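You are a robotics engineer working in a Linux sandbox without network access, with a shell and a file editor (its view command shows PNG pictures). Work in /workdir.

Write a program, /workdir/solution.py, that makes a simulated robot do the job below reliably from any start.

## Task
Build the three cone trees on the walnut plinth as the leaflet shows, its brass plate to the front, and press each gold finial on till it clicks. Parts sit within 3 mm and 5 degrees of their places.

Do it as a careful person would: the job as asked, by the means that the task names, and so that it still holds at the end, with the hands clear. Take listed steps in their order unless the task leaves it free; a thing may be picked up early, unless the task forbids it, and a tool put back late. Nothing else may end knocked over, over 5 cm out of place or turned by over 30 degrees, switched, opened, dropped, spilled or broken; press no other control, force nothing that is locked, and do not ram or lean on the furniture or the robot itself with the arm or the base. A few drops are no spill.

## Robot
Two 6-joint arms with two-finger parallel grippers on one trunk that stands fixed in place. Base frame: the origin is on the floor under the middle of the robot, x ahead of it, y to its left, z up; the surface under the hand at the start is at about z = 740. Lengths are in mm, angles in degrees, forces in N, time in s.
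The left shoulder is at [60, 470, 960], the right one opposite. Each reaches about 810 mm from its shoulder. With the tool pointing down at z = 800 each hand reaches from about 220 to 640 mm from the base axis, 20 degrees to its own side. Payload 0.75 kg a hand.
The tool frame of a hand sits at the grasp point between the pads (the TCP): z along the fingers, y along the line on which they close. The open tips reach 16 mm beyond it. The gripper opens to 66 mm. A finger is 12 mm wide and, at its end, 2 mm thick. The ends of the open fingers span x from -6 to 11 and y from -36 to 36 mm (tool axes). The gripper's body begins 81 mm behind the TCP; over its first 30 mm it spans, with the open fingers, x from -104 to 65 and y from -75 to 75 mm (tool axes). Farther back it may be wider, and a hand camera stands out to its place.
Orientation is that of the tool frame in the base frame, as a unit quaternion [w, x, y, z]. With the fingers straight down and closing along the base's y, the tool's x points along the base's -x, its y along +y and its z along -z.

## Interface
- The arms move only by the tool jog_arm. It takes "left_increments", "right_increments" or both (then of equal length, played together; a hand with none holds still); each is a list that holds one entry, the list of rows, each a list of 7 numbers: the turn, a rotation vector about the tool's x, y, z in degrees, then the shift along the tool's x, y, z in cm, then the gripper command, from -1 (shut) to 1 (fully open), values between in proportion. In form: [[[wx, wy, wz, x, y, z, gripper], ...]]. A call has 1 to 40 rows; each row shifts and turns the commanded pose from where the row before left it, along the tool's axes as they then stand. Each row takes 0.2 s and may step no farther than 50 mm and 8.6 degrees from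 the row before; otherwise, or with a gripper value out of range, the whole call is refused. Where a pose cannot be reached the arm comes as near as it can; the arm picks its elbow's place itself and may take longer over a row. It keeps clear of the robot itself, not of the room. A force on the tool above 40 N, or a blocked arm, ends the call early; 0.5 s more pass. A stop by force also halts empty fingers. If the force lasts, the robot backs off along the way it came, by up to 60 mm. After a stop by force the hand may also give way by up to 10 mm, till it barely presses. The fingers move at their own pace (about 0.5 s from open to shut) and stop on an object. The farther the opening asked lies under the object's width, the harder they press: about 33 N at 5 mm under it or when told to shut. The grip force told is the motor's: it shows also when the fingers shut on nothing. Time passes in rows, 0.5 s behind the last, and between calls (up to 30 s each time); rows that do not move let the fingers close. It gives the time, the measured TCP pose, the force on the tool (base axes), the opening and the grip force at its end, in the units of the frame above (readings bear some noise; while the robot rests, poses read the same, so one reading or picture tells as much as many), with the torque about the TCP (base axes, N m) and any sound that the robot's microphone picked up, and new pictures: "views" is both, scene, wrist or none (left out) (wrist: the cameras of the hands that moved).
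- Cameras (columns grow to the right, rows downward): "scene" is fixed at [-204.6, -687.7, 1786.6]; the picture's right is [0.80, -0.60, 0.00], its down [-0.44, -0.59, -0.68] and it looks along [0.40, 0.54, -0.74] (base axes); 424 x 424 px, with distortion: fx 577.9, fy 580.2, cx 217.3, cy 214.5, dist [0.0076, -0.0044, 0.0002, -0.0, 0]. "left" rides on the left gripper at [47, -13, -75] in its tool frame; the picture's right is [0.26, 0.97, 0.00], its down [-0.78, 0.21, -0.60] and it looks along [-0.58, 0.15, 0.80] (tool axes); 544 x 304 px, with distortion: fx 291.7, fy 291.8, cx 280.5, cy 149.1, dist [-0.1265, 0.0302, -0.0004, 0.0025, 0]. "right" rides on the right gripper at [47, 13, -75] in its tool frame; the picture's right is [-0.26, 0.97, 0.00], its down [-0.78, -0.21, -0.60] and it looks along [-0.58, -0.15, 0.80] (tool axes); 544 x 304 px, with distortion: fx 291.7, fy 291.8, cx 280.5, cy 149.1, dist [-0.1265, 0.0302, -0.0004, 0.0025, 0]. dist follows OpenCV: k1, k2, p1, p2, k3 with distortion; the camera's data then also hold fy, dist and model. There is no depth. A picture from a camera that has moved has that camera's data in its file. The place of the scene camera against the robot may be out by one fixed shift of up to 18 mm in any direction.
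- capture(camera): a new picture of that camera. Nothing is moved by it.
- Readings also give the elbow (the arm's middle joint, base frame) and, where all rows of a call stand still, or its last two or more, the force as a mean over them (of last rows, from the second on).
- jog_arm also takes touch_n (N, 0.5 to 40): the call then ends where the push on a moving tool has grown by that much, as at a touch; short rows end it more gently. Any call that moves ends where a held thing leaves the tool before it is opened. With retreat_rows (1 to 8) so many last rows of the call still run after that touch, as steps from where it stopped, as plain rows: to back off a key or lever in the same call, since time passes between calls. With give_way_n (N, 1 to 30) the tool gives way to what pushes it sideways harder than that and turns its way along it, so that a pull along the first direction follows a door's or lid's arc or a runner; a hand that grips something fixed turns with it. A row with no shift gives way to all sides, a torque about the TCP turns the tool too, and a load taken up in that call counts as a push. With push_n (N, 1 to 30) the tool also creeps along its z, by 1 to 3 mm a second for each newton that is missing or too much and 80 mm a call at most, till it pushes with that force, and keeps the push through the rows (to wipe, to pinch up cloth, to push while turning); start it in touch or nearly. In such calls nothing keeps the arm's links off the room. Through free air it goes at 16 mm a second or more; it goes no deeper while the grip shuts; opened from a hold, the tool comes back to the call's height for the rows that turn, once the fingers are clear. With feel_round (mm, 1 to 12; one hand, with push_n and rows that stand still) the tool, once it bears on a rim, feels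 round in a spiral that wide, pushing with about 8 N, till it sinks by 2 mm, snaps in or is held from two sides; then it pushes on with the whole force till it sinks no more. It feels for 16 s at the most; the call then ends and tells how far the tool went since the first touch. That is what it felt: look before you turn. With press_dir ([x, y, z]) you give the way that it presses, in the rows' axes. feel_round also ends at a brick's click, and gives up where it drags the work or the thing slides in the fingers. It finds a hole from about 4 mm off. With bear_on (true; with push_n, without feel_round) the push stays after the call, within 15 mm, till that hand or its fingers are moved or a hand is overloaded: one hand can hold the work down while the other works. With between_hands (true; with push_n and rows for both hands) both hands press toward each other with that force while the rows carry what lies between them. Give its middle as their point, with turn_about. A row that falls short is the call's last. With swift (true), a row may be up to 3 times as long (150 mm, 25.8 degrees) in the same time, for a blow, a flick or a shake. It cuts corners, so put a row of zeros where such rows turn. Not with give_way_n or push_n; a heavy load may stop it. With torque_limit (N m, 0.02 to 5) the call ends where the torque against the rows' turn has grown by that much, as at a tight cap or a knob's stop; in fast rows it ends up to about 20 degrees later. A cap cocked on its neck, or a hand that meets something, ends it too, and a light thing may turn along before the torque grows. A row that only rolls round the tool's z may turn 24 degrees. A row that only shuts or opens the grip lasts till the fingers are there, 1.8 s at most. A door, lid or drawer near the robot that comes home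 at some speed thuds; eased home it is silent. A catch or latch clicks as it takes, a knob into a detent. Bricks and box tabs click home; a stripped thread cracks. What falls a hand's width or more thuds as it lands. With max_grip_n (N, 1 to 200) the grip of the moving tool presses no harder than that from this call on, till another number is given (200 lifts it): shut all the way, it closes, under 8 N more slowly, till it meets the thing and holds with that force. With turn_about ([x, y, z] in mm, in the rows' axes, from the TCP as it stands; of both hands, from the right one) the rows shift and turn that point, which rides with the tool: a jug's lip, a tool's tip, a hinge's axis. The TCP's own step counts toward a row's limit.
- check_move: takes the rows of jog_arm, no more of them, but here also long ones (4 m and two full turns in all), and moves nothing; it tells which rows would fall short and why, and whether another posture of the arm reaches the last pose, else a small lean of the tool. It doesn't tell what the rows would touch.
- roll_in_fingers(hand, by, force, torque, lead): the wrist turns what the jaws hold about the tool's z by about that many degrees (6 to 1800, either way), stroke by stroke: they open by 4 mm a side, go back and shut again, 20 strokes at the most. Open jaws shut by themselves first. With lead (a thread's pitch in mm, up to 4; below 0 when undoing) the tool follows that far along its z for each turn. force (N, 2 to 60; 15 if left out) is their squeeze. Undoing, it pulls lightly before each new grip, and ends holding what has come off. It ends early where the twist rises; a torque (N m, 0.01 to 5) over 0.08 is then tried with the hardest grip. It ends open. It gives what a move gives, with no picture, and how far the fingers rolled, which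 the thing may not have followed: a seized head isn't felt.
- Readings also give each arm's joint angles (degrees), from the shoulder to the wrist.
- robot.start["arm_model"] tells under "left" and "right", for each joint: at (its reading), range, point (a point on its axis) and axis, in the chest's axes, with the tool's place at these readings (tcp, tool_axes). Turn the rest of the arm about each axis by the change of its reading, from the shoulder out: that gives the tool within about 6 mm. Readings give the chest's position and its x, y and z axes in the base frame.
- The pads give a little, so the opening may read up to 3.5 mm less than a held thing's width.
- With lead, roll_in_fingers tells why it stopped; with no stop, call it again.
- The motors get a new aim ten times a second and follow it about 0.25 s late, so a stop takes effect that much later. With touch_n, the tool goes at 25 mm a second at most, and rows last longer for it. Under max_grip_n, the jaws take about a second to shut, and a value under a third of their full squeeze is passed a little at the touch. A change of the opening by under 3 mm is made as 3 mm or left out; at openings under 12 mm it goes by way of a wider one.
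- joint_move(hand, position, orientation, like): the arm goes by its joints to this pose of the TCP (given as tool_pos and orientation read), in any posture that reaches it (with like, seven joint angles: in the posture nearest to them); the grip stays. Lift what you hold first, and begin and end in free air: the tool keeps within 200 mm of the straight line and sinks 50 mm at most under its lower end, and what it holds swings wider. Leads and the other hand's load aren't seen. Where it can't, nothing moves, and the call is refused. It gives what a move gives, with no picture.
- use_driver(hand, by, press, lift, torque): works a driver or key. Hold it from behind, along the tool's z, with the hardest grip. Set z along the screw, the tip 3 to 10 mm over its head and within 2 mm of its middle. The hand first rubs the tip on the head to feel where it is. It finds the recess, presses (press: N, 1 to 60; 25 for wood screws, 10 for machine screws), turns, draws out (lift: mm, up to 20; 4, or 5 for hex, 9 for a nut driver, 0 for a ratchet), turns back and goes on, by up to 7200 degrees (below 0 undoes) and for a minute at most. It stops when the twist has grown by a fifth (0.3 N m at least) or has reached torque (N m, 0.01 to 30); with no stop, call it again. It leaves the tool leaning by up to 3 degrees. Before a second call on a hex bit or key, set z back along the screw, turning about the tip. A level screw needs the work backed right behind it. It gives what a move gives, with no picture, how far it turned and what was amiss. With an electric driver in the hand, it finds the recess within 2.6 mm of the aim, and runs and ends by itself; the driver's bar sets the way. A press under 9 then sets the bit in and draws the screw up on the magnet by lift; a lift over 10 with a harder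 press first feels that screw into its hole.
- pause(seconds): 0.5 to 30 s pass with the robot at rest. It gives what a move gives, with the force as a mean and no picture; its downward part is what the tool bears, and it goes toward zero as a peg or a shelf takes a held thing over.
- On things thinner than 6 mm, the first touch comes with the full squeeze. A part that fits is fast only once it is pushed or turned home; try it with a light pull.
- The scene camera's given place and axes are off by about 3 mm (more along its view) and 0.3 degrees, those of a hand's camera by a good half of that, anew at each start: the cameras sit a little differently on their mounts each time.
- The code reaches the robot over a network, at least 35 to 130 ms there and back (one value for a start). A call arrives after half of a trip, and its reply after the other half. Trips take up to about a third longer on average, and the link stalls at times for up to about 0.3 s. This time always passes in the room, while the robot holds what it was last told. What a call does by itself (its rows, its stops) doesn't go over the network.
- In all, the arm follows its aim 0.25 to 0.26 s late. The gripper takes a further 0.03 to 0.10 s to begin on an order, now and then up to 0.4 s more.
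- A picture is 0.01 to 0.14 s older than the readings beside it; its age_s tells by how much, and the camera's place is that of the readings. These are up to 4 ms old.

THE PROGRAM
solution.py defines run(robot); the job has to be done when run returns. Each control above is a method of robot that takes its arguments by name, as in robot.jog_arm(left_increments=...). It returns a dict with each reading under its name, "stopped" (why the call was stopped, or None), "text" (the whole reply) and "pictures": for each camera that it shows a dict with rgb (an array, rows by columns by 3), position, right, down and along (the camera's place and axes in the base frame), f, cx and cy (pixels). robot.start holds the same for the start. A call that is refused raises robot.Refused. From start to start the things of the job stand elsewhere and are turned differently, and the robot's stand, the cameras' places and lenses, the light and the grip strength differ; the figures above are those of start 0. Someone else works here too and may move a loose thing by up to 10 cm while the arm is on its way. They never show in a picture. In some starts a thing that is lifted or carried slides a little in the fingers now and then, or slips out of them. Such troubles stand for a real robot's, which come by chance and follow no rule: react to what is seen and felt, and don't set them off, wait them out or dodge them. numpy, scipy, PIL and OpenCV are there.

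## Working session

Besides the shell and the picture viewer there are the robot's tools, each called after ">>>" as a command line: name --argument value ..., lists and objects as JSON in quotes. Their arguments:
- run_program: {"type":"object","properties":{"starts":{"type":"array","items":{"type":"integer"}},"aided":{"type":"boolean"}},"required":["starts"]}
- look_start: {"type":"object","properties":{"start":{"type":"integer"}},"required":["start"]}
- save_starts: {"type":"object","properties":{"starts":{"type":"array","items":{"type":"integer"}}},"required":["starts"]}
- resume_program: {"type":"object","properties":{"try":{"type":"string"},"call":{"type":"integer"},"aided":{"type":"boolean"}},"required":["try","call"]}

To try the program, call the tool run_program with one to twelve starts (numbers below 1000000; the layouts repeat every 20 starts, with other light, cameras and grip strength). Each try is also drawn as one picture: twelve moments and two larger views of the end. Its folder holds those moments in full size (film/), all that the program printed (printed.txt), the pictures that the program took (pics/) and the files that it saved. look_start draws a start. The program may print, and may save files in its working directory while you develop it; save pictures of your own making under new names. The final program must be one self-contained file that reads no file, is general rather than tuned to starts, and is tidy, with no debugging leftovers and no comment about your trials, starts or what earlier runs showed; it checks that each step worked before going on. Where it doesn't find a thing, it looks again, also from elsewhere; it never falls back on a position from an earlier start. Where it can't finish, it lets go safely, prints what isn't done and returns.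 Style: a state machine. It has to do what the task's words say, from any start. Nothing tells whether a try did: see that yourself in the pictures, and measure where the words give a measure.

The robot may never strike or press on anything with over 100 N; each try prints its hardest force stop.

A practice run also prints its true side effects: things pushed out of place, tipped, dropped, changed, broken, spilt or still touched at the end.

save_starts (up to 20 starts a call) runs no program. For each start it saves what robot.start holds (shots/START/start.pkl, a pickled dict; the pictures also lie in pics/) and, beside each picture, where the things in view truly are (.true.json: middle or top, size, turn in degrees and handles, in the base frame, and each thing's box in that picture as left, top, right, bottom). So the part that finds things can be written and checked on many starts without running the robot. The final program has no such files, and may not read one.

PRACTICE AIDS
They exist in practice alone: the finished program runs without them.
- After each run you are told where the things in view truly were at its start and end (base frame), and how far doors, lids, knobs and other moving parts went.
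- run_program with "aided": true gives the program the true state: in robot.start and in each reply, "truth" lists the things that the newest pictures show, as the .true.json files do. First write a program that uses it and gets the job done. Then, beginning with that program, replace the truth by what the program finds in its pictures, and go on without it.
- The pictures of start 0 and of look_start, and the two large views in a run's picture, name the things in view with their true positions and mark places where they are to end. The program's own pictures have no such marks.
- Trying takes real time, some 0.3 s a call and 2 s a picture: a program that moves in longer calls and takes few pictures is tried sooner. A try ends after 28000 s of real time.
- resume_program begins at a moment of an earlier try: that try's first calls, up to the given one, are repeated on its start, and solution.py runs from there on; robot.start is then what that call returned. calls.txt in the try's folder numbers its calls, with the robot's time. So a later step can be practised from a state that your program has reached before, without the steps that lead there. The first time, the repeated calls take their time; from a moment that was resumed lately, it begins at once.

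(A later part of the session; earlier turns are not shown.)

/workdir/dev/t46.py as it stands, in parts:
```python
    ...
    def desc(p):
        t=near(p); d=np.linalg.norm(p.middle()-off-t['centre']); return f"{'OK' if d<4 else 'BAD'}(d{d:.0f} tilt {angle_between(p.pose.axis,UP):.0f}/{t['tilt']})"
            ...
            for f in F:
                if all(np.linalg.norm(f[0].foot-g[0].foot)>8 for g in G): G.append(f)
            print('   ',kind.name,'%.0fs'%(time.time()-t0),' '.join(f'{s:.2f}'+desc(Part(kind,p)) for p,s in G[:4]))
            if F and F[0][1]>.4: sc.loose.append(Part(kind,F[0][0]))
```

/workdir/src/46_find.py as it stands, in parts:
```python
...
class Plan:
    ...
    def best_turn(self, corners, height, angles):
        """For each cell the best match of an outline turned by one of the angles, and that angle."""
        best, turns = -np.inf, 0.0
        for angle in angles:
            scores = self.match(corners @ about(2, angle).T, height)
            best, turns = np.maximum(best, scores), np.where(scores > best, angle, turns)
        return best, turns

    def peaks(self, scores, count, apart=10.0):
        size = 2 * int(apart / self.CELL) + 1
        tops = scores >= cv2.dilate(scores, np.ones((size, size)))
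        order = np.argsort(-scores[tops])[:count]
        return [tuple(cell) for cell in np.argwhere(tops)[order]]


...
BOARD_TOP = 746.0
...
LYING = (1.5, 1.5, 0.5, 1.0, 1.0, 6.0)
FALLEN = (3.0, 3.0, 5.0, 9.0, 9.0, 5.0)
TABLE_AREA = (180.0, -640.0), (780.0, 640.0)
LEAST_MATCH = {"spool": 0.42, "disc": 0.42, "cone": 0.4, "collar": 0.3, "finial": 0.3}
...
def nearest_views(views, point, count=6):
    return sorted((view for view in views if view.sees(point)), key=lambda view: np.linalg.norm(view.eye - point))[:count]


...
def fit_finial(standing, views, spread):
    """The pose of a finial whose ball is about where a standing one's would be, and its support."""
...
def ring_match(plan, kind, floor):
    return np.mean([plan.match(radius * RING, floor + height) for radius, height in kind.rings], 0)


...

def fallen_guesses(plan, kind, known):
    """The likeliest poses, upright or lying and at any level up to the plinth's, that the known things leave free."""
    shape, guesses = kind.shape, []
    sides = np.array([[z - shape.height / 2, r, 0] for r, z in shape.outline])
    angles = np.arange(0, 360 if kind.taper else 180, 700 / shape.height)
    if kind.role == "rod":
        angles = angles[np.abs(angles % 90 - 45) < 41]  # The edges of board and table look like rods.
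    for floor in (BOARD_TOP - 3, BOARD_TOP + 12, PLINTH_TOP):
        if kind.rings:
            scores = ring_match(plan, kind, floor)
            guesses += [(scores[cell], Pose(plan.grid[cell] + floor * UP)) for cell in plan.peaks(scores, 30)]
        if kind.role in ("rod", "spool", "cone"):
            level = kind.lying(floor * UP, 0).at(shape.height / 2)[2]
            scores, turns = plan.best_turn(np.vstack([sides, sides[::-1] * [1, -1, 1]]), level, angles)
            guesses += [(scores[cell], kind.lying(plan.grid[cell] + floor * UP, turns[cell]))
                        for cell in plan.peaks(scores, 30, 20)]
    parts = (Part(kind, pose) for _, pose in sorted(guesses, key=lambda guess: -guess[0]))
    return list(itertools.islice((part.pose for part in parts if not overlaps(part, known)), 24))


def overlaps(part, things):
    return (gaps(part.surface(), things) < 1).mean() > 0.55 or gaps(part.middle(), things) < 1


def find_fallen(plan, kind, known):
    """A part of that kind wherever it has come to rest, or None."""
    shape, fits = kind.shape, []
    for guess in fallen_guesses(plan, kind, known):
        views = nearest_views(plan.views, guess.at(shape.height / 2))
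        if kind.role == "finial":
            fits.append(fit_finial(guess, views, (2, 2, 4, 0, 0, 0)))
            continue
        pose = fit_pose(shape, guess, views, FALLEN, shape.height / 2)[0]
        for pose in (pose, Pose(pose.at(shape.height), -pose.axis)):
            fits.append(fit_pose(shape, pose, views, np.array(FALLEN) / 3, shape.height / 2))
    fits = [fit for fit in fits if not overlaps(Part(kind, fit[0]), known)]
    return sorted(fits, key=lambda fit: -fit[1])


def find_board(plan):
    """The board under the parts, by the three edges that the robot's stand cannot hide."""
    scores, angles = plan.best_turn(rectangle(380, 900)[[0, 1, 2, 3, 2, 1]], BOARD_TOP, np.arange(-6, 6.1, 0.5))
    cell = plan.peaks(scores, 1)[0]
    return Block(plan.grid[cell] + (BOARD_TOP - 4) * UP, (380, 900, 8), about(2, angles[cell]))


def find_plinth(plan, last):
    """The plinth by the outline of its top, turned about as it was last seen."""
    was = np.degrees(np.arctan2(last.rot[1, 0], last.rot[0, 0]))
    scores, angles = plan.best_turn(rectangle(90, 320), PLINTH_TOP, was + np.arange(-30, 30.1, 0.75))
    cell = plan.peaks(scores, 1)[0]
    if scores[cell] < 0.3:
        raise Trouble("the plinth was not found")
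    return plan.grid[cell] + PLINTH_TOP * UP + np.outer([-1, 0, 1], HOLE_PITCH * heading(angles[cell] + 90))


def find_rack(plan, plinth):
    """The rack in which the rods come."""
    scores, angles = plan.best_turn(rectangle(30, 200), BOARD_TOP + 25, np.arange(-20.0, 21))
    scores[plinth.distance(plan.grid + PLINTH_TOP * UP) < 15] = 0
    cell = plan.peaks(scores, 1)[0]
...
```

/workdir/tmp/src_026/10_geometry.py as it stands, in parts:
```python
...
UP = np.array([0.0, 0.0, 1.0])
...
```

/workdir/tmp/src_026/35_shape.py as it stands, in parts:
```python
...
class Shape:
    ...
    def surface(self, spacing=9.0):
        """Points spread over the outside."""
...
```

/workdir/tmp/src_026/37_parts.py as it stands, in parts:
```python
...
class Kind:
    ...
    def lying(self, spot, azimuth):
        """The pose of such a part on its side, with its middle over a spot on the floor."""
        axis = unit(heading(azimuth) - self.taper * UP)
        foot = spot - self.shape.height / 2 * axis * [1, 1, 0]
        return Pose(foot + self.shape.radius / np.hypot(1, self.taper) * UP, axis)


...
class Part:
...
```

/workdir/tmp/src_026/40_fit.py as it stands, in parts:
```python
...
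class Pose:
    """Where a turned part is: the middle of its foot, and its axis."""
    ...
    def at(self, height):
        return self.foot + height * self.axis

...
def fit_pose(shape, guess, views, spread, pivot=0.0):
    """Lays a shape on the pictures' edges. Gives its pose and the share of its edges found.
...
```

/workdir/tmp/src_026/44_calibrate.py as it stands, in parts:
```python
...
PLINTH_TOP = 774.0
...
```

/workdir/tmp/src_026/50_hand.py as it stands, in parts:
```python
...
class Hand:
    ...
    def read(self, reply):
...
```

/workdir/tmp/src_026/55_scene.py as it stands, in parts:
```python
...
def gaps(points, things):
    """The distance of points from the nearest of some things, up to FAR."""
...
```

View /workdir/tmp/a.png

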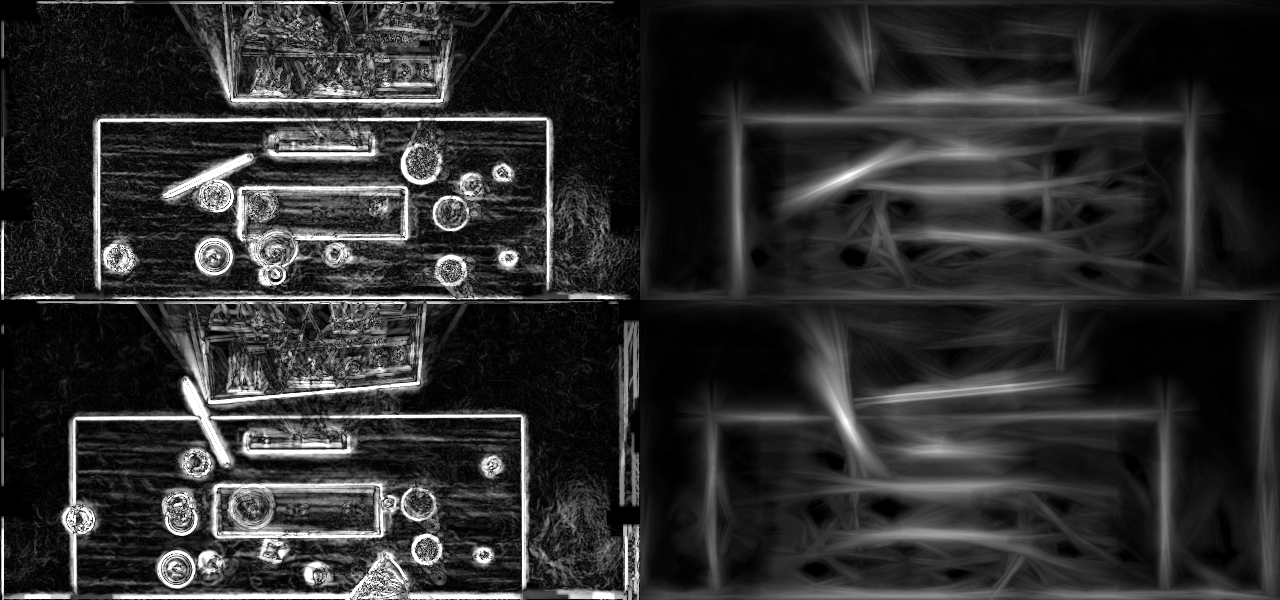

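```bash
cd /workdir && python3 - <<'E'
p='src/46_find.py'; s=open(p).read()
old=s[s.index('def fallen_guesses('):s.index('def find_board(')]
new='''def overlaps(part, things):
    return (gaps(part.surface(), things) < 1).mean() > 0.55 or gaps(part.middle(), things) < 1


def fallen_guesses(plan, kind):
    """Poses, upright or lying and at any level up to the plinth's, with their outlines' matches; the best first."""
    shape, guesses = kind.shape, []
    side = np.array([[z - shape.height / 2, r, 0] for r, z in shape.outline])
    angles = np.arange(0, 360 if kind.taper else 180, 600 / shape.height)
    if kind.role == "rod":
        angles = angles[np.abs(angles % 90 - 45) < 41]  # The edges of board and table look like rods.
    for floor in (BOARD_TOP - 3, BOARD_TOP + 12, PLINTH_TOP):
        if kind.rings:
            scores = ring_match(plan, kind, floor)
            guesses += [(scores[cell], Pose(plan.grid[cell] + floor * UP)) for cell in plan.peaks(scores, 30)]
        if kind.role in ("rod", "spool", "cone"):
            level = kind.lying(floor * UP, 0).at(shape.height / 2)[2]
            scores, turns = plan.best_turn(np.vstack([side, side[::-1] * [1, -1, 1]]), level, angles)
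            guesses += [(scores[cell], kind.lying(plan.grid[cell] + floor * UP, turns[cell]))
                        for cell in plan.peaks(scores, 30, 20)]
    return sorted(guesses, key=lambda guess: -guess[0])


def find_fallen(plan, kind, known):
    """A part of that kind wherever it has come to rest, or None."""
    shape, middle, fits = kind.shape, kind.shape.height / 2, []
    spread = np.append([3, 3, 5], np.array([1, 1, 0.5]) * min(9, 300 / middle))
    guesses = (guess for guess in fallen_guesses(plan, kind) if not overlaps(Part(kind, guess[1]), known))
    for match, guess in itertools.islice(guesses, 4 if kind.role == "rod" else 16):
        views = nearest_views(plan.views, guess.at(middle))
        if kind.role == "finial":
            fits.append((match, *fit_finial(guess, views, (2, 2, 4, 0, 0, 0))))
            continue
        pose = fit_pose(shape, guess, views, spread, middle)[0]
        for pose in (pose, Pose(pose.at(shape.height), -pose.axis)):
            fits.append((match, *fit_pose(shape, pose, views, spread / 2, middle)))
    fits = [fit for fit in fits if not overlaps(Part(kind, fit[1]), known)]
    return sorted(fits, key=lambda fit: -fit[2])


'''
s=s.replace(old,new).replace("FALLEN = (3.0, 3.0, 5.0, 9.0, 9.0, 5.0)\n","")
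open(p,'w').write(s)
p='dev/t46.py'; s=open(p).read()
s=s.replace("f[0].foot-g[0].foot","f[1].foot-g[1].foot").replace("f'{s:.2f}'+desc(Part(kind,p)) for p,s in G[:4]","f'{m:.2f}/{s:.2f}'+desc(Part(kind,p)) for m,p,s in G[:3]").replace("F[0][1]>.4: sc.loose.append(Part(kind,F[0][0]))","F[0][2]>.4: sc.loose.append(Part(kind,F[0][1]))")
open(p,'w').write(s)
E
export OMP_NUM_THREADS=1 OPENBLAS_NUM_THREADS=1; (R="cone rod spool disc" python3 dev/t46.py 41 42 43 44 > tmp/o1.txt 2>&1 &  R="cone rod spool disc" python3 dev/t46.py 45 48 52 56 > tmp/o2.txt 2>&1; wait; cat tmp/o1.txt tmp/o2.txt | grep "^  " | sort -k2,2 -s)
```

```text
    spool 8s 0.41/0.50OK(d3 tilt 90/90) 0.41/0.50OK(d3 tilt 90/90) 0.28/0.27BAD(d29 tilt 104/0)
    spool 8s 0.40/0.44OK(d1 tilt 90/90) 0.40/0.44OK(d1 tilt 90/90) 0.26/0.24BAD(d28 tilt 167/0)
    spool 9s 0.25/0.38BAD(d19 tilt 165/0) 0.25/0.38BAD(d19 tilt 15/0) 0.60/0.35OK(d1 tilt 1/0)
    spool 9s 0.29/0.31BAD(d27 tilt 20/0) 0.29/0.31BAD(d27 tilt 160/0) 0.36/0.20OK(d3 tilt 81/90)
    paisley cone 12s 0.50/0.63OK(d4 tilt 103/103) 0.33/0.37BAD(d264 tilt 96/0) 0.37/0.34BAD(d23 tilt 105/103)
    paisley cone 11s 0.42/0.53OK(d1 tilt 104/103) 0.33/0.35BAD(d9 tilt 105/112) 0.36/0.33BAD(d19 tilt 102/103)
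    striped cone 11s 0.46/0.68OK(d0 tilt 112/112) 0.34/0.35BAD(d113 tilt 96/103) 0.30/0.33BAD(d161 tilt 83/112)
    paisley cone 14s 0.46/0.66OK(d2 tilt 103/103) 0.29/0.30BAD(d323 tilt 107/0) 0.30/0.28BAD(d322 tilt 96/0)
    striped cone 13s 0.38/0.47OK(d3 tilt 102/103) 0.33/0.30BAD(d368 tilt 97/0) 0.30/0.28BAD(d385 tilt 93/0)
    paisley cone 12s 0.51/0.53OK(d2 tilt 103/103) 0.45/0.44BAD(d10 tilt 0/0) 0.29/0.31BAD(d173 tilt 94/0)
    striped cone 11s 0.62/0.61OK(d1 tilt 1/0) 0.35/0.32BAD(d259 tilt 80/103) 0.35/0.28BAD(d258 tilt 99/103)
    paisley cone 12s 0.32/0.43OK(d1 tilt 104/103) 0.29/0.36BAD(d11 tilt 108/103) 0.31/0.29BAD(d387 tilt 95/0)
    large disc 7s 0.35/0.61BAD(d20 tilt 157/0) 0.35/0.39BAD(d6 tilt 14/23) 0.46/0.35BAD(d6 tilt 160/23)
    medium disc 4s 0.47/0.35BAD(d6 tilt 178/23) 0.47/0.34BAD(d6 tilt 10/23) 0.31/0.26BAD(d8 tilt 165/23)
    small disc 6s 0.29/0.57OK(d1 tilt 23/23) 0.46/0.33OK(d0 tilt 3/0) 0.19/0.27BAD(d16 tilt 4/23)
    large disc 4s 0.63/0.64OK(d1 tilt 0/0) 0.63/0.50BAD(d7 tilt 165/0) 0.21/0.26BAD(d12 tilt 15/0)
    medium disc 7s 0.22/0.37BAD(d15 tilt 15/0) 0.19/0.28BAD(d22 tilt 11/0) 0.19/0.27BAD(d19 tilt 165/0)
    small disc 7s 0.43/0.59OK(d3 tilt 22/23) 0.43/0.33OK(d3 tilt 159/23) 0.19/0.30BAD(d100 tilt 14/32)
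    large disc 5s 0.39/0.59OK(d2 tilt 32/32) 0.39/0.49BAD(d9 tilt 160/32) 0.30/0.41OK(d3 tilt 174/32)
    medium disc 5s 0.17/0.46OK(d3 tilt 1/0) 0.35/0.29OK(d3 tilt 179/0) 0.17/0.25BAD(d13 tilt 3/23)
    large disc 9s 0.44/0.65OK(d1 tilt 25/24) 0.34/0.49BAD(d11 tilt 165/24) 0.30/0.34BAD(d5 tilt 164/24)
    small disc 7s 0.31/0.42OK(d1 tilt 2/0) 0.31/0.33BAD(d6 tilt 173/0) 0.51/0.32OK(d0 tilt 3/0)
    large disc 6s 0.67/0.60OK(d1 tilt 0/0) 0.18/0.23BAD(d21 tilt 13/0) 0.16/0.19BAD(d19 tilt 6/0)
    long rod 6s 0.47/0.47BAD(d192 tilt 90/0) 0.47/0.46BAD(d192 tilt 90/0) 0.56/0.44BAD(d13 tilt 88/101)
    long rod 6s 0.49/0.48BAD(d223 tilt 90/0) 0.49/0.44BAD(d224 tilt 90/0) 0.46/0.30BAD(d88 tilt 90/0)
    long rod 6s 0.43/0.49BAD(d168 tilt 91/0) 0.43/0.46BAD(d171 tilt 90/0) 0.47/0.41BAD(d191 tilt 90/0)
    long rod 5s 0.55/0.51OK(d2 tilt 108/108) 0.58/0.46BAD(d11 tilt 74/108) 0.55/0.43OK(d2 tilt 71/108)
    long rod 6s 0.47/0.45BAD(d187 tilt 90/0) 0.49/0.44BAD(d211 tilt 90/0) 0.47/0.40BAD(d187 tilt 90/0)
    long rod 5s 0.75/0.43OK(d1 tilt 90/90) 0.75/0.39OK(d1 tilt 89/90) 0.46/0.23BAD(d212 tilt 87/90)
    long rod 5s 0.61/0.36OK(d2 tilt 91/90) 0.70/0.36OK(d2 tilt 89/90) 0.45/0.27BAD(d186 tilt 85/0)
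    long rod 7s 0.66/0.35OK(d3 tilt 92/90) 0.66/0.34OK(d3 tilt 89/90) 0.47/0.30BAD(d347 tilt 97/90)
```

```bash
cd /workdir && ls && ls src dev && wc -l src/*.py
```

```text
__pycache__
build.sh
dev
pics
resume.sh
runs
shots
solution.py
src
start0
tmp
tools_m.py
dev:
an1.py
an2.py
an3.py
an4.py
an5.py
base.py
e1.py
e10.py
e11.py
e12.py
e13.py
e14.py
e15.py
e2.py
e3.py
e4.py
e5.py
e6.py
e7.py
e9.py
expA.py
expB.py
fake.py
fallen.py
geo.py
lib.py
mk.sh
mk_samples.py
opt.py
presses.py
rp.py
slides.py
slides2.py
sumlog.py
survey_opt.py
sv.py
t1.py
t10.py
t11.py
t12.py
t13.py
t14.py
t15.py
t16.py
t17.py
t18.py
t19.py
t2.py
t20.py
t21.py
t22.py
t23.py
t24.py
t25.py
t26.py
t27.py
t28.py
t29.py
t3.py
t30.py
t31.py
t32.py
t33.py
t34.py
t35.py
t4.py
t40.py
t41.py
t42.py
t43.py
t44.py
t45.py
t46.py
t5.py
t6.py
t7.py
t8.py
t9.py
wrap.py
x4.py

src:
10_geometry.py
20_arm.py
25_gripper.py
30_view.py
35_shape.py
37_parts.py
40_fit.py
42_holes.py
44_calibrate.py
46_find.py
50_hand.py
55_scene.py
60_plan.py
65_hold.py
70_job.py
    88 src/10_geometry.py
    92 src/20_arm.py
    32 src/25_gripper.py
    97 src/30_view.py
    85 src/35_shape.py
   133 src/37_parts.py
   114 src/40_fit.py
    44 src/42_holes.py
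   126 src/44_calibrate.py
   240 src/46_find.py
   178 src/50_hand.py
   247 src/55_scene.py
   116 src/60_plan.py
   101 src/65_hold.py
   440 src/70_job.py
  2133 total
```

```bash
cd /workdir && cat src/10_geometry.py src/20_arm.py src/25_gripper.py src/30_view.py
```

```text
import copy
import dataclasses
import functools
import itertools

import numpy as np
import cv2
from scipy.optimize import least_squares
from scipy.sparse.csgraph import dijkstra
from scipy.spatial import ConvexHull
from scipy.spatial.transform import Rotation

UP = np.array([0.0, 0.0, 1.0])


# ----------------------------------------------------------------------------- geometry

def turn(vector):
    """Rotation matrix of a rotation vector in degrees."""
    return Rotation.from_rotvec(np.radians(vector)).as_matrix()


def turn_of(matrix):
    """Rotation vector, in degrees, of a rotation matrix."""
    return np.degrees(Rotation.from_matrix(matrix).as_rotvec())


def about(axis, degrees):
    """Rotation matrices about a coordinate axis (0, 1 or 2)."""
    a = np.radians(np.asarray(degrees, float))
    i, j = (axis + 1) % 3, (axis + 2) % 3
    m = np.zeros(a.shape + (3, 3))
    m[..., axis, axis] = 1
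    m[..., i, i] = m[..., j, j] = np.cos(a)
    m[..., j, i] = np.sin(a)
    m[..., i, j] = -np.sin(a)
    return m


def unit(v):
    return v / (np.linalg.norm(v, axis=-1, keepdims=True) + 1e-12)


def angle_between(a, b):
    return float(np.degrees(np.arccos(np.clip(unit(a) @ unit(b), -1, 1))))


def frame_of(axis):
    """A rotation whose z is the given axis."""
    x = np.cross([0.0, 1.0, 0.0], axis) if abs(axis[1]) < 0.9 else np.cross(axis, UP)
    x = unit(x)
    return np.column_stack([x, np.cross(axis, x), axis])


def heading(degrees):
    a = np.radians(degrees)
    return np.stack([np.cos(a), np.sin(a), np.zeros_like(a)], -1)


def attitude(azimuth, lean):
    """Tool pointing down, then leant by `lean` so that the fingers point toward `azimuth`."""
    return about(2, azimuth) @ about(1, 180.0 - np.asarray(lean, float))


class Solid:
    """A convex body, given by its corners."""

    def __init__(self, corners):
        hull = ConvexHull(np.asarray(corners, float))
        self.corners = hull.points[hull.vertices]
        self.planes = np.unique(np.round(hull.equations, 5), axis=0)

    def distance(self, points):
        """Signed distance of points, never overestimated."""
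        return (points @ self.planes[:, :3].T + self.planes[:, 3]).max(-1)

    def blocks(self, eye, points, grow=0.0):
        """Which of the sight lines from eye to the points pass through the body."""
        start = self.planes[:, :3] @ eye + self.planes[:, 3] - grow
        rate = (points - eye) @ self.planes[:, :3].T
        t = -start / np.where(np.abs(rate) < 1e-9, 1e-9, rate)
        enter = np.where(rate < 0, t, 0.0).max(-1)
        leave = np.where(rate >= 0, t, 1.0).min(-1)
        return np.maximum(enter, 0.0) < np.minimum(leave, 1.0)


def box(xs, ys, zs):
    return np.array([[x, y, z] for x in xs for y in ys for z in zs], float)


# ----------------------------------------------------------------------------- the arms

UPPER_ARM = np.array([59.55, 0.0, 300.0])
FOREARM = 300.0
WRIST_TO_TCP = 199.7
JOINT_LOW = np.array([-150.0, -95.0, 14.0, -115.0, 16.0, -168.0])
JOINT_HIGH = np.array([150.0, 66.0, 160.0, 115.0, 118.0, 168.0])
JOINT_LEVERS = np.array([9.0, 9.0, 7.0, 3.5, 4.0, 2.5])
# What a calibration holds: joint offsets, shift and tilt of the shoulder, turn and shift of
# the camera on its mount, and the sag of the wrist under the gripper's weight.
CAL_START = np.array([0.0] * 17 + [0.3])
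CAL_SPREAD = np.array([1, .5, .5, 3, 2, 3, 5, 5, 8, .3, .3, .15, .15, .15, 1.3, 1.3, 1.3, .15])


class Kinematics:
    """One arm: where its motors say the tool is, and where it truly is once calibrated."""

    def __init__(self, side):
        self.side = side
        self.shoulder = np.array([60.0, -470.0 * side, 960.0])
        self.cal = CAL_START.copy()
        self.mount = None

    def chain(self, q):
        """Elbow, wrist, forearm frame and tool rotation for joint angles."""
        s = self.side
        upper = about(2, s * q[..., 0]) @ about(1, q[..., 1])
        elbow = self.shoulder + upper @ UPPER_ARM
        fore = upper @ about(1, q[..., 2]) @ about(2, s * q[..., 3])
        tool = fore @ about(1, q[..., 4]) @ about(2, s * q[..., 5])
        return elbow, elbow + FOREARM * fore[..., 2], fore, tool

    def read_pose(self, q):
        _, wrist, _, tool = self.chain(q)
        return tool, wrist + WRIST_TO_TCP * tool[..., 2]

    def read_joints(self, rot, pos):
        """Inverse of read_pose; NaN where the pose is out of reach."""
        w = pos - WRIST_TO_TCP * rot[..., 2] - self.shoulder
        d, a, b = np.linalg.norm(w, axis=-1), np.linalg.norm(UPPER_ARM), FOREARM
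        azimuth = np.degrees(np.arctan2(w[..., 1], w[..., 0]))
        slope = np.degrees(np.arctan2(np.hypot(w[..., 0], w[..., 1]), w[..., 2]))
        with np.errstate(invalid="ignore"):
            upper = slope - np.degrees(np.arccos((a * a + d * d - b * b) / (2 * a * d)))
            fore = slope + np.degrees(np.arccos((b * b + d * d - a * a) / (2 * b * d)))
        upper = upper - np.degrees(np.arctan2(UPPER_ARM[0], UPPER_ARM[2]))
        m = np.swapaxes(about(2, azimuth) @ about(1, fore), -1, -2) @ rot
        roll = np.degrees(np.arctan2(m[..., 1, 2], m[..., 0, 2]))
        pitch = np.degrees(np.arccos(np.clip(m[..., 2, 2], -1, 1)))
        spin = np.degrees(np.arctan2(m[..., 2, 1], -m[..., 2, 0]))
        s = self.side
        return np.stack([s * azimuth, upper, fore - upper, s * roll, pitch, s * spin], -1)

    def joint_errors(self, q, cal):
        _, _, fore, tool = self.chain(q)
        moment = np.cross(tool @ np.array([-0.16, 0.0, 0.72]), -UP)
        axes = np.stack([self.side * fore[..., 2], fore[..., 1], self.side * tool[..., 2]], -2)
        sag = cal[17] * (axes @ moment[..., None])[..., 0]
        return cal[:6] + np.concatenate([np.zeros_like(sag), sag], -1)

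    def pose(self, q, cal=None):
        """True rotation and position of the tool."""
        cal = self.cal if cal is None else cal
        rot, pos = self.read_pose(q + self.joint_errors(q, cal))
        tilt = about(0, cal[9]) @ about(1, cal[10])
        return tilt @ rot, (pos - self.shoulder) @ tilt.T + self.shoulder + cal[6:9]

    def joints(self, rot, pos):
        """Inverse of pose; NaN where the pose is out of reach or near a joint's limit."""
        tilt = about(0, self.cal[9]) @ about(1, self.cal[10])
        pos = (pos - self.shoulder - self.cal[6:9]) @ tilt + self.shoulder
        q = self.read_joints(tilt.T @ rot, pos)
        q = q - self.joint_errors(q - self.cal[:6], self.cal)
        allowed = ((q > JOINT_LOW) & (q < JOINT_HIGH)).all(-1)
        return np.where(allowed[..., None], q, np.nan)

    def lens(self, cal=None):
        """True rotation and position of the camera in the tool's axes."""
        cal = self.cal if cal is None else cal
        return self.mount[0] @ turn(cal[11:14]), self.mount[1] + cal[14:17]

    def camera(self, q, cal=None):
        """True rotation and position of the camera."""
        (rot, pos), (lens_rot, lens_pos) = self.pose(q, cal), self.lens(cal)
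        return rot @ lens_rot, pos + rot @ lens_pos

    def joints_of(self, view):
        """The joint angles at which a picture was taken, from its camera's given place."""
        rot = view.rot @ self.mount[0].T
        return self.read_joints(rot, view.eye - rot @ self.mount[1])


@functools.lru_cache(maxsize=None)
def gripper_solids(opening, side):
    """The gripper as convex bodies in the tool's axes: the fingers first, then the body."""
    half = opening / 2
    bodies = []
    for s in (1, -1):
        sections = [((-1, 8), 0, 2, 16.5), ((-8, 12), 0, 9, 0), ((-24, 25), 3.5, 29, -35), ((-29, 29), 5, 29, -50)]
        bodies.append(np.vstack([box(xs, (s * (half + a), s * (half + b)), (z,)) for xs, a, b, z in sections]))
    bodies.append(box((-22, 21), (-half - 29, half + 29), (-73, -52)))
    bodies.append(box((-25, 23), (-75, 75), (-100, -73)))
    bodies.append(box((-40, 12), (-16, 16), (-135, -85)))
    bodies.append([[x, y, z] for x, z in ((-104, -96), (-64, -113), (-74, -135), (-112, -118), (-40, -135))
                   for y in (-22, 22)])
    bodies.append(box((23, 64), (13 * side - 11, 13 * side + 11), (-93, -71)))
    bodies.append(np.vstack([40 * heading(np.arange(0, 360, 45.0)) + z * UP for z in (-135, -230)]))
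    return [Solid(corners) for corners in bodies]


@functools.lru_cache(maxsize=None)
def gripper_points(opening, side):
    """Points spread over the gripper's outside: those of the fingers, and those of the body."""
    solids, groups = gripper_solids(opening, side), []
    for solid in solids:
        triangles = solid.corners[ConvexHull(solid.corners).simplices]
        shares = np.array([[a, b, 24 - a - b] for a in range(25) for b in range(25 - a)]) / 24
        points = (shares @ triangles).reshape(-1, 3)
        points = points[np.unique(np.floor(points / 10), axis=0, return_index=True)[1]]
        points = points[np.min([other.distance(points) for other in solids], 0) > -1]
        groups.append(np.vstack([solid.corners, points]))
    return np.vstack(groups[:2]), np.vstack(groups[2:])


# ----------------------------------------------------------------------------- pictures

GAMMA = 2.2


def sample(image, uv):
    """Bilinear look-up of an image at pixel positions of any shape."""
    flat = uv.reshape(-1, 2).astype(np.float32)
    count = len(flat)
    padded = np.zeros((count // 1024 + 1, 1024, 2), np.float32)
    padded.reshape(-1, 2)[:count] = flat
    out = cv2.remap(image, padded, None, cv2.INTER_LINEAR, borderMode=cv2.BORDER_REPLICATE)
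    return out.reshape((-1,) + image.shape[2:])[:count].reshape(uv.shape[:-1] + image.shape[2:])


class View:
    """A picture with the place of its camera and of the grippers that may hide things in it."""

    def __init__(self, picture):
        self.rgb = np.ascontiguousarray(picture["rgb"])
        self.size = np.array(self.rgb.shape[1::-1], float)
        self.focal = np.array([picture["f"], picture.get("fy", picture["f"])], float)
        self.centre = np.array([picture["cx"], picture["cy"]], float)
        self.dist = np.array(picture.get("dist", np.zeros(5)), float)
        axes = np.column_stack([picture["right"], picture["down"], picture["along"]])
        self.rot = Rotation.from_matrix(axes).as_matrix()
        self.eye = np.array(picture["position"], float)
        self.screens = []
        self.light = cv2.GaussianBlur((self.rgb.astype(np.float32) / 255) ** GAMMA, (0, 0), 0.6)
        self.grey = self.light.mean(2)
        self.level = cv2.GaussianBlur(self.grey, (0, 0), 2.5) + 0.012

    def pixels(self, local):
        """Pixels of points given in the camera's axes; far outside for points it cannot see."""
        z = np.maximum(local[..., 2], 1e-3)
        x, y = np.clip(local[..., 0] / z, -1.6, 1.6), np.clip(local[..., 1] / z, -1.6, 1.6)
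        k1, k2, p1, p2, k3 = self.dist
        r = x * x + y * y
        gain = 1 + r * (k1 + r * (k2 + r * k3))
        u = x * gain + 2 * p1 * x * y + p2 * (r + 2 * x * x)
        v = y * gain + 2 * p2 * x * y + p1 * (r + 2 * y * y)
        uv = np.stack([u, v], -1) * self.focal + self.centre
        return np.where(local[..., 2:] > 5, uv, -1e4)

    def project(self, points):
        return self.pixels((points - self.eye) @ self.rot)

    def rays(self, uv):
        matrix = np.array([[self.focal[0], 0, self.centre[0]], [0, self.focal[1], self.centre[1]], [0, 0, 1]])
        xy = cv2.undistortPoints(np.asarray(uv, float).reshape(-1, 1, 2), matrix, self.dist)[:, 0]
        return unit(np.column_stack([xy, np.ones(len(xy))])) @ self.rot.T

    def on_level(self, uv, height):
        """Where the pixels' rays meet a level plane."""
        rays = self.rays(uv)
        return self.eye + rays * ((height - self.eye[2]) / np.minimum(rays[:, 2], -1e-3))[:, None]

    def inside(self, uv, border=3.0):
        return ((uv >= border) & (uv <= self.size - 1 - border)).all(-1)

    def sees(self, points, border=3.0):
        """Which points lie in the picture with no gripper before them."""
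        seen = self.inside(self.project(points), border)
        for rot, pos, solids in self.screens:
            eye, local = (self.eye - pos) @ rot, (points - pos) @ rot
            for solid in solids:
                seen &= ~solid.blocks(eye, local, 0.8)
        return seen


class HandView(View):
    """A picture of a hand's camera, placed by the arm's calibration."""

    def __init__(self, picture, kin, opening):
        super().__init__(picture)
        self.kin, self.q, self.opening = kin, kin.joints_of(self), opening
        self.place()

    def place(self):
        self.rot, self.eye = self.kin.camera(self.q)
        self.tool = self.kin.pose(self.q)
        self.screens = [(*self.tool, gripper_solids(round(self.opening), self.kin.side)[:2])]

    def past(self, solid, rot=np.eye(3), pos=np.zeros(3)):
        """The same picture, with a body that hides what lies behind it."""
        view = copy.copy(self)
        view.screens = self.screens + [(rot, pos, [solid])]
        return view

    def from_tool(self):
        """The same picture, placed in the tool's axes."""
        view = copy.copy(self)
        view.rot, view.eye = self.kin.lens()
        view.screens = [(np.eye(3), np.zeros(3), solids) for _, _, solids in self.screens]
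        return view
```

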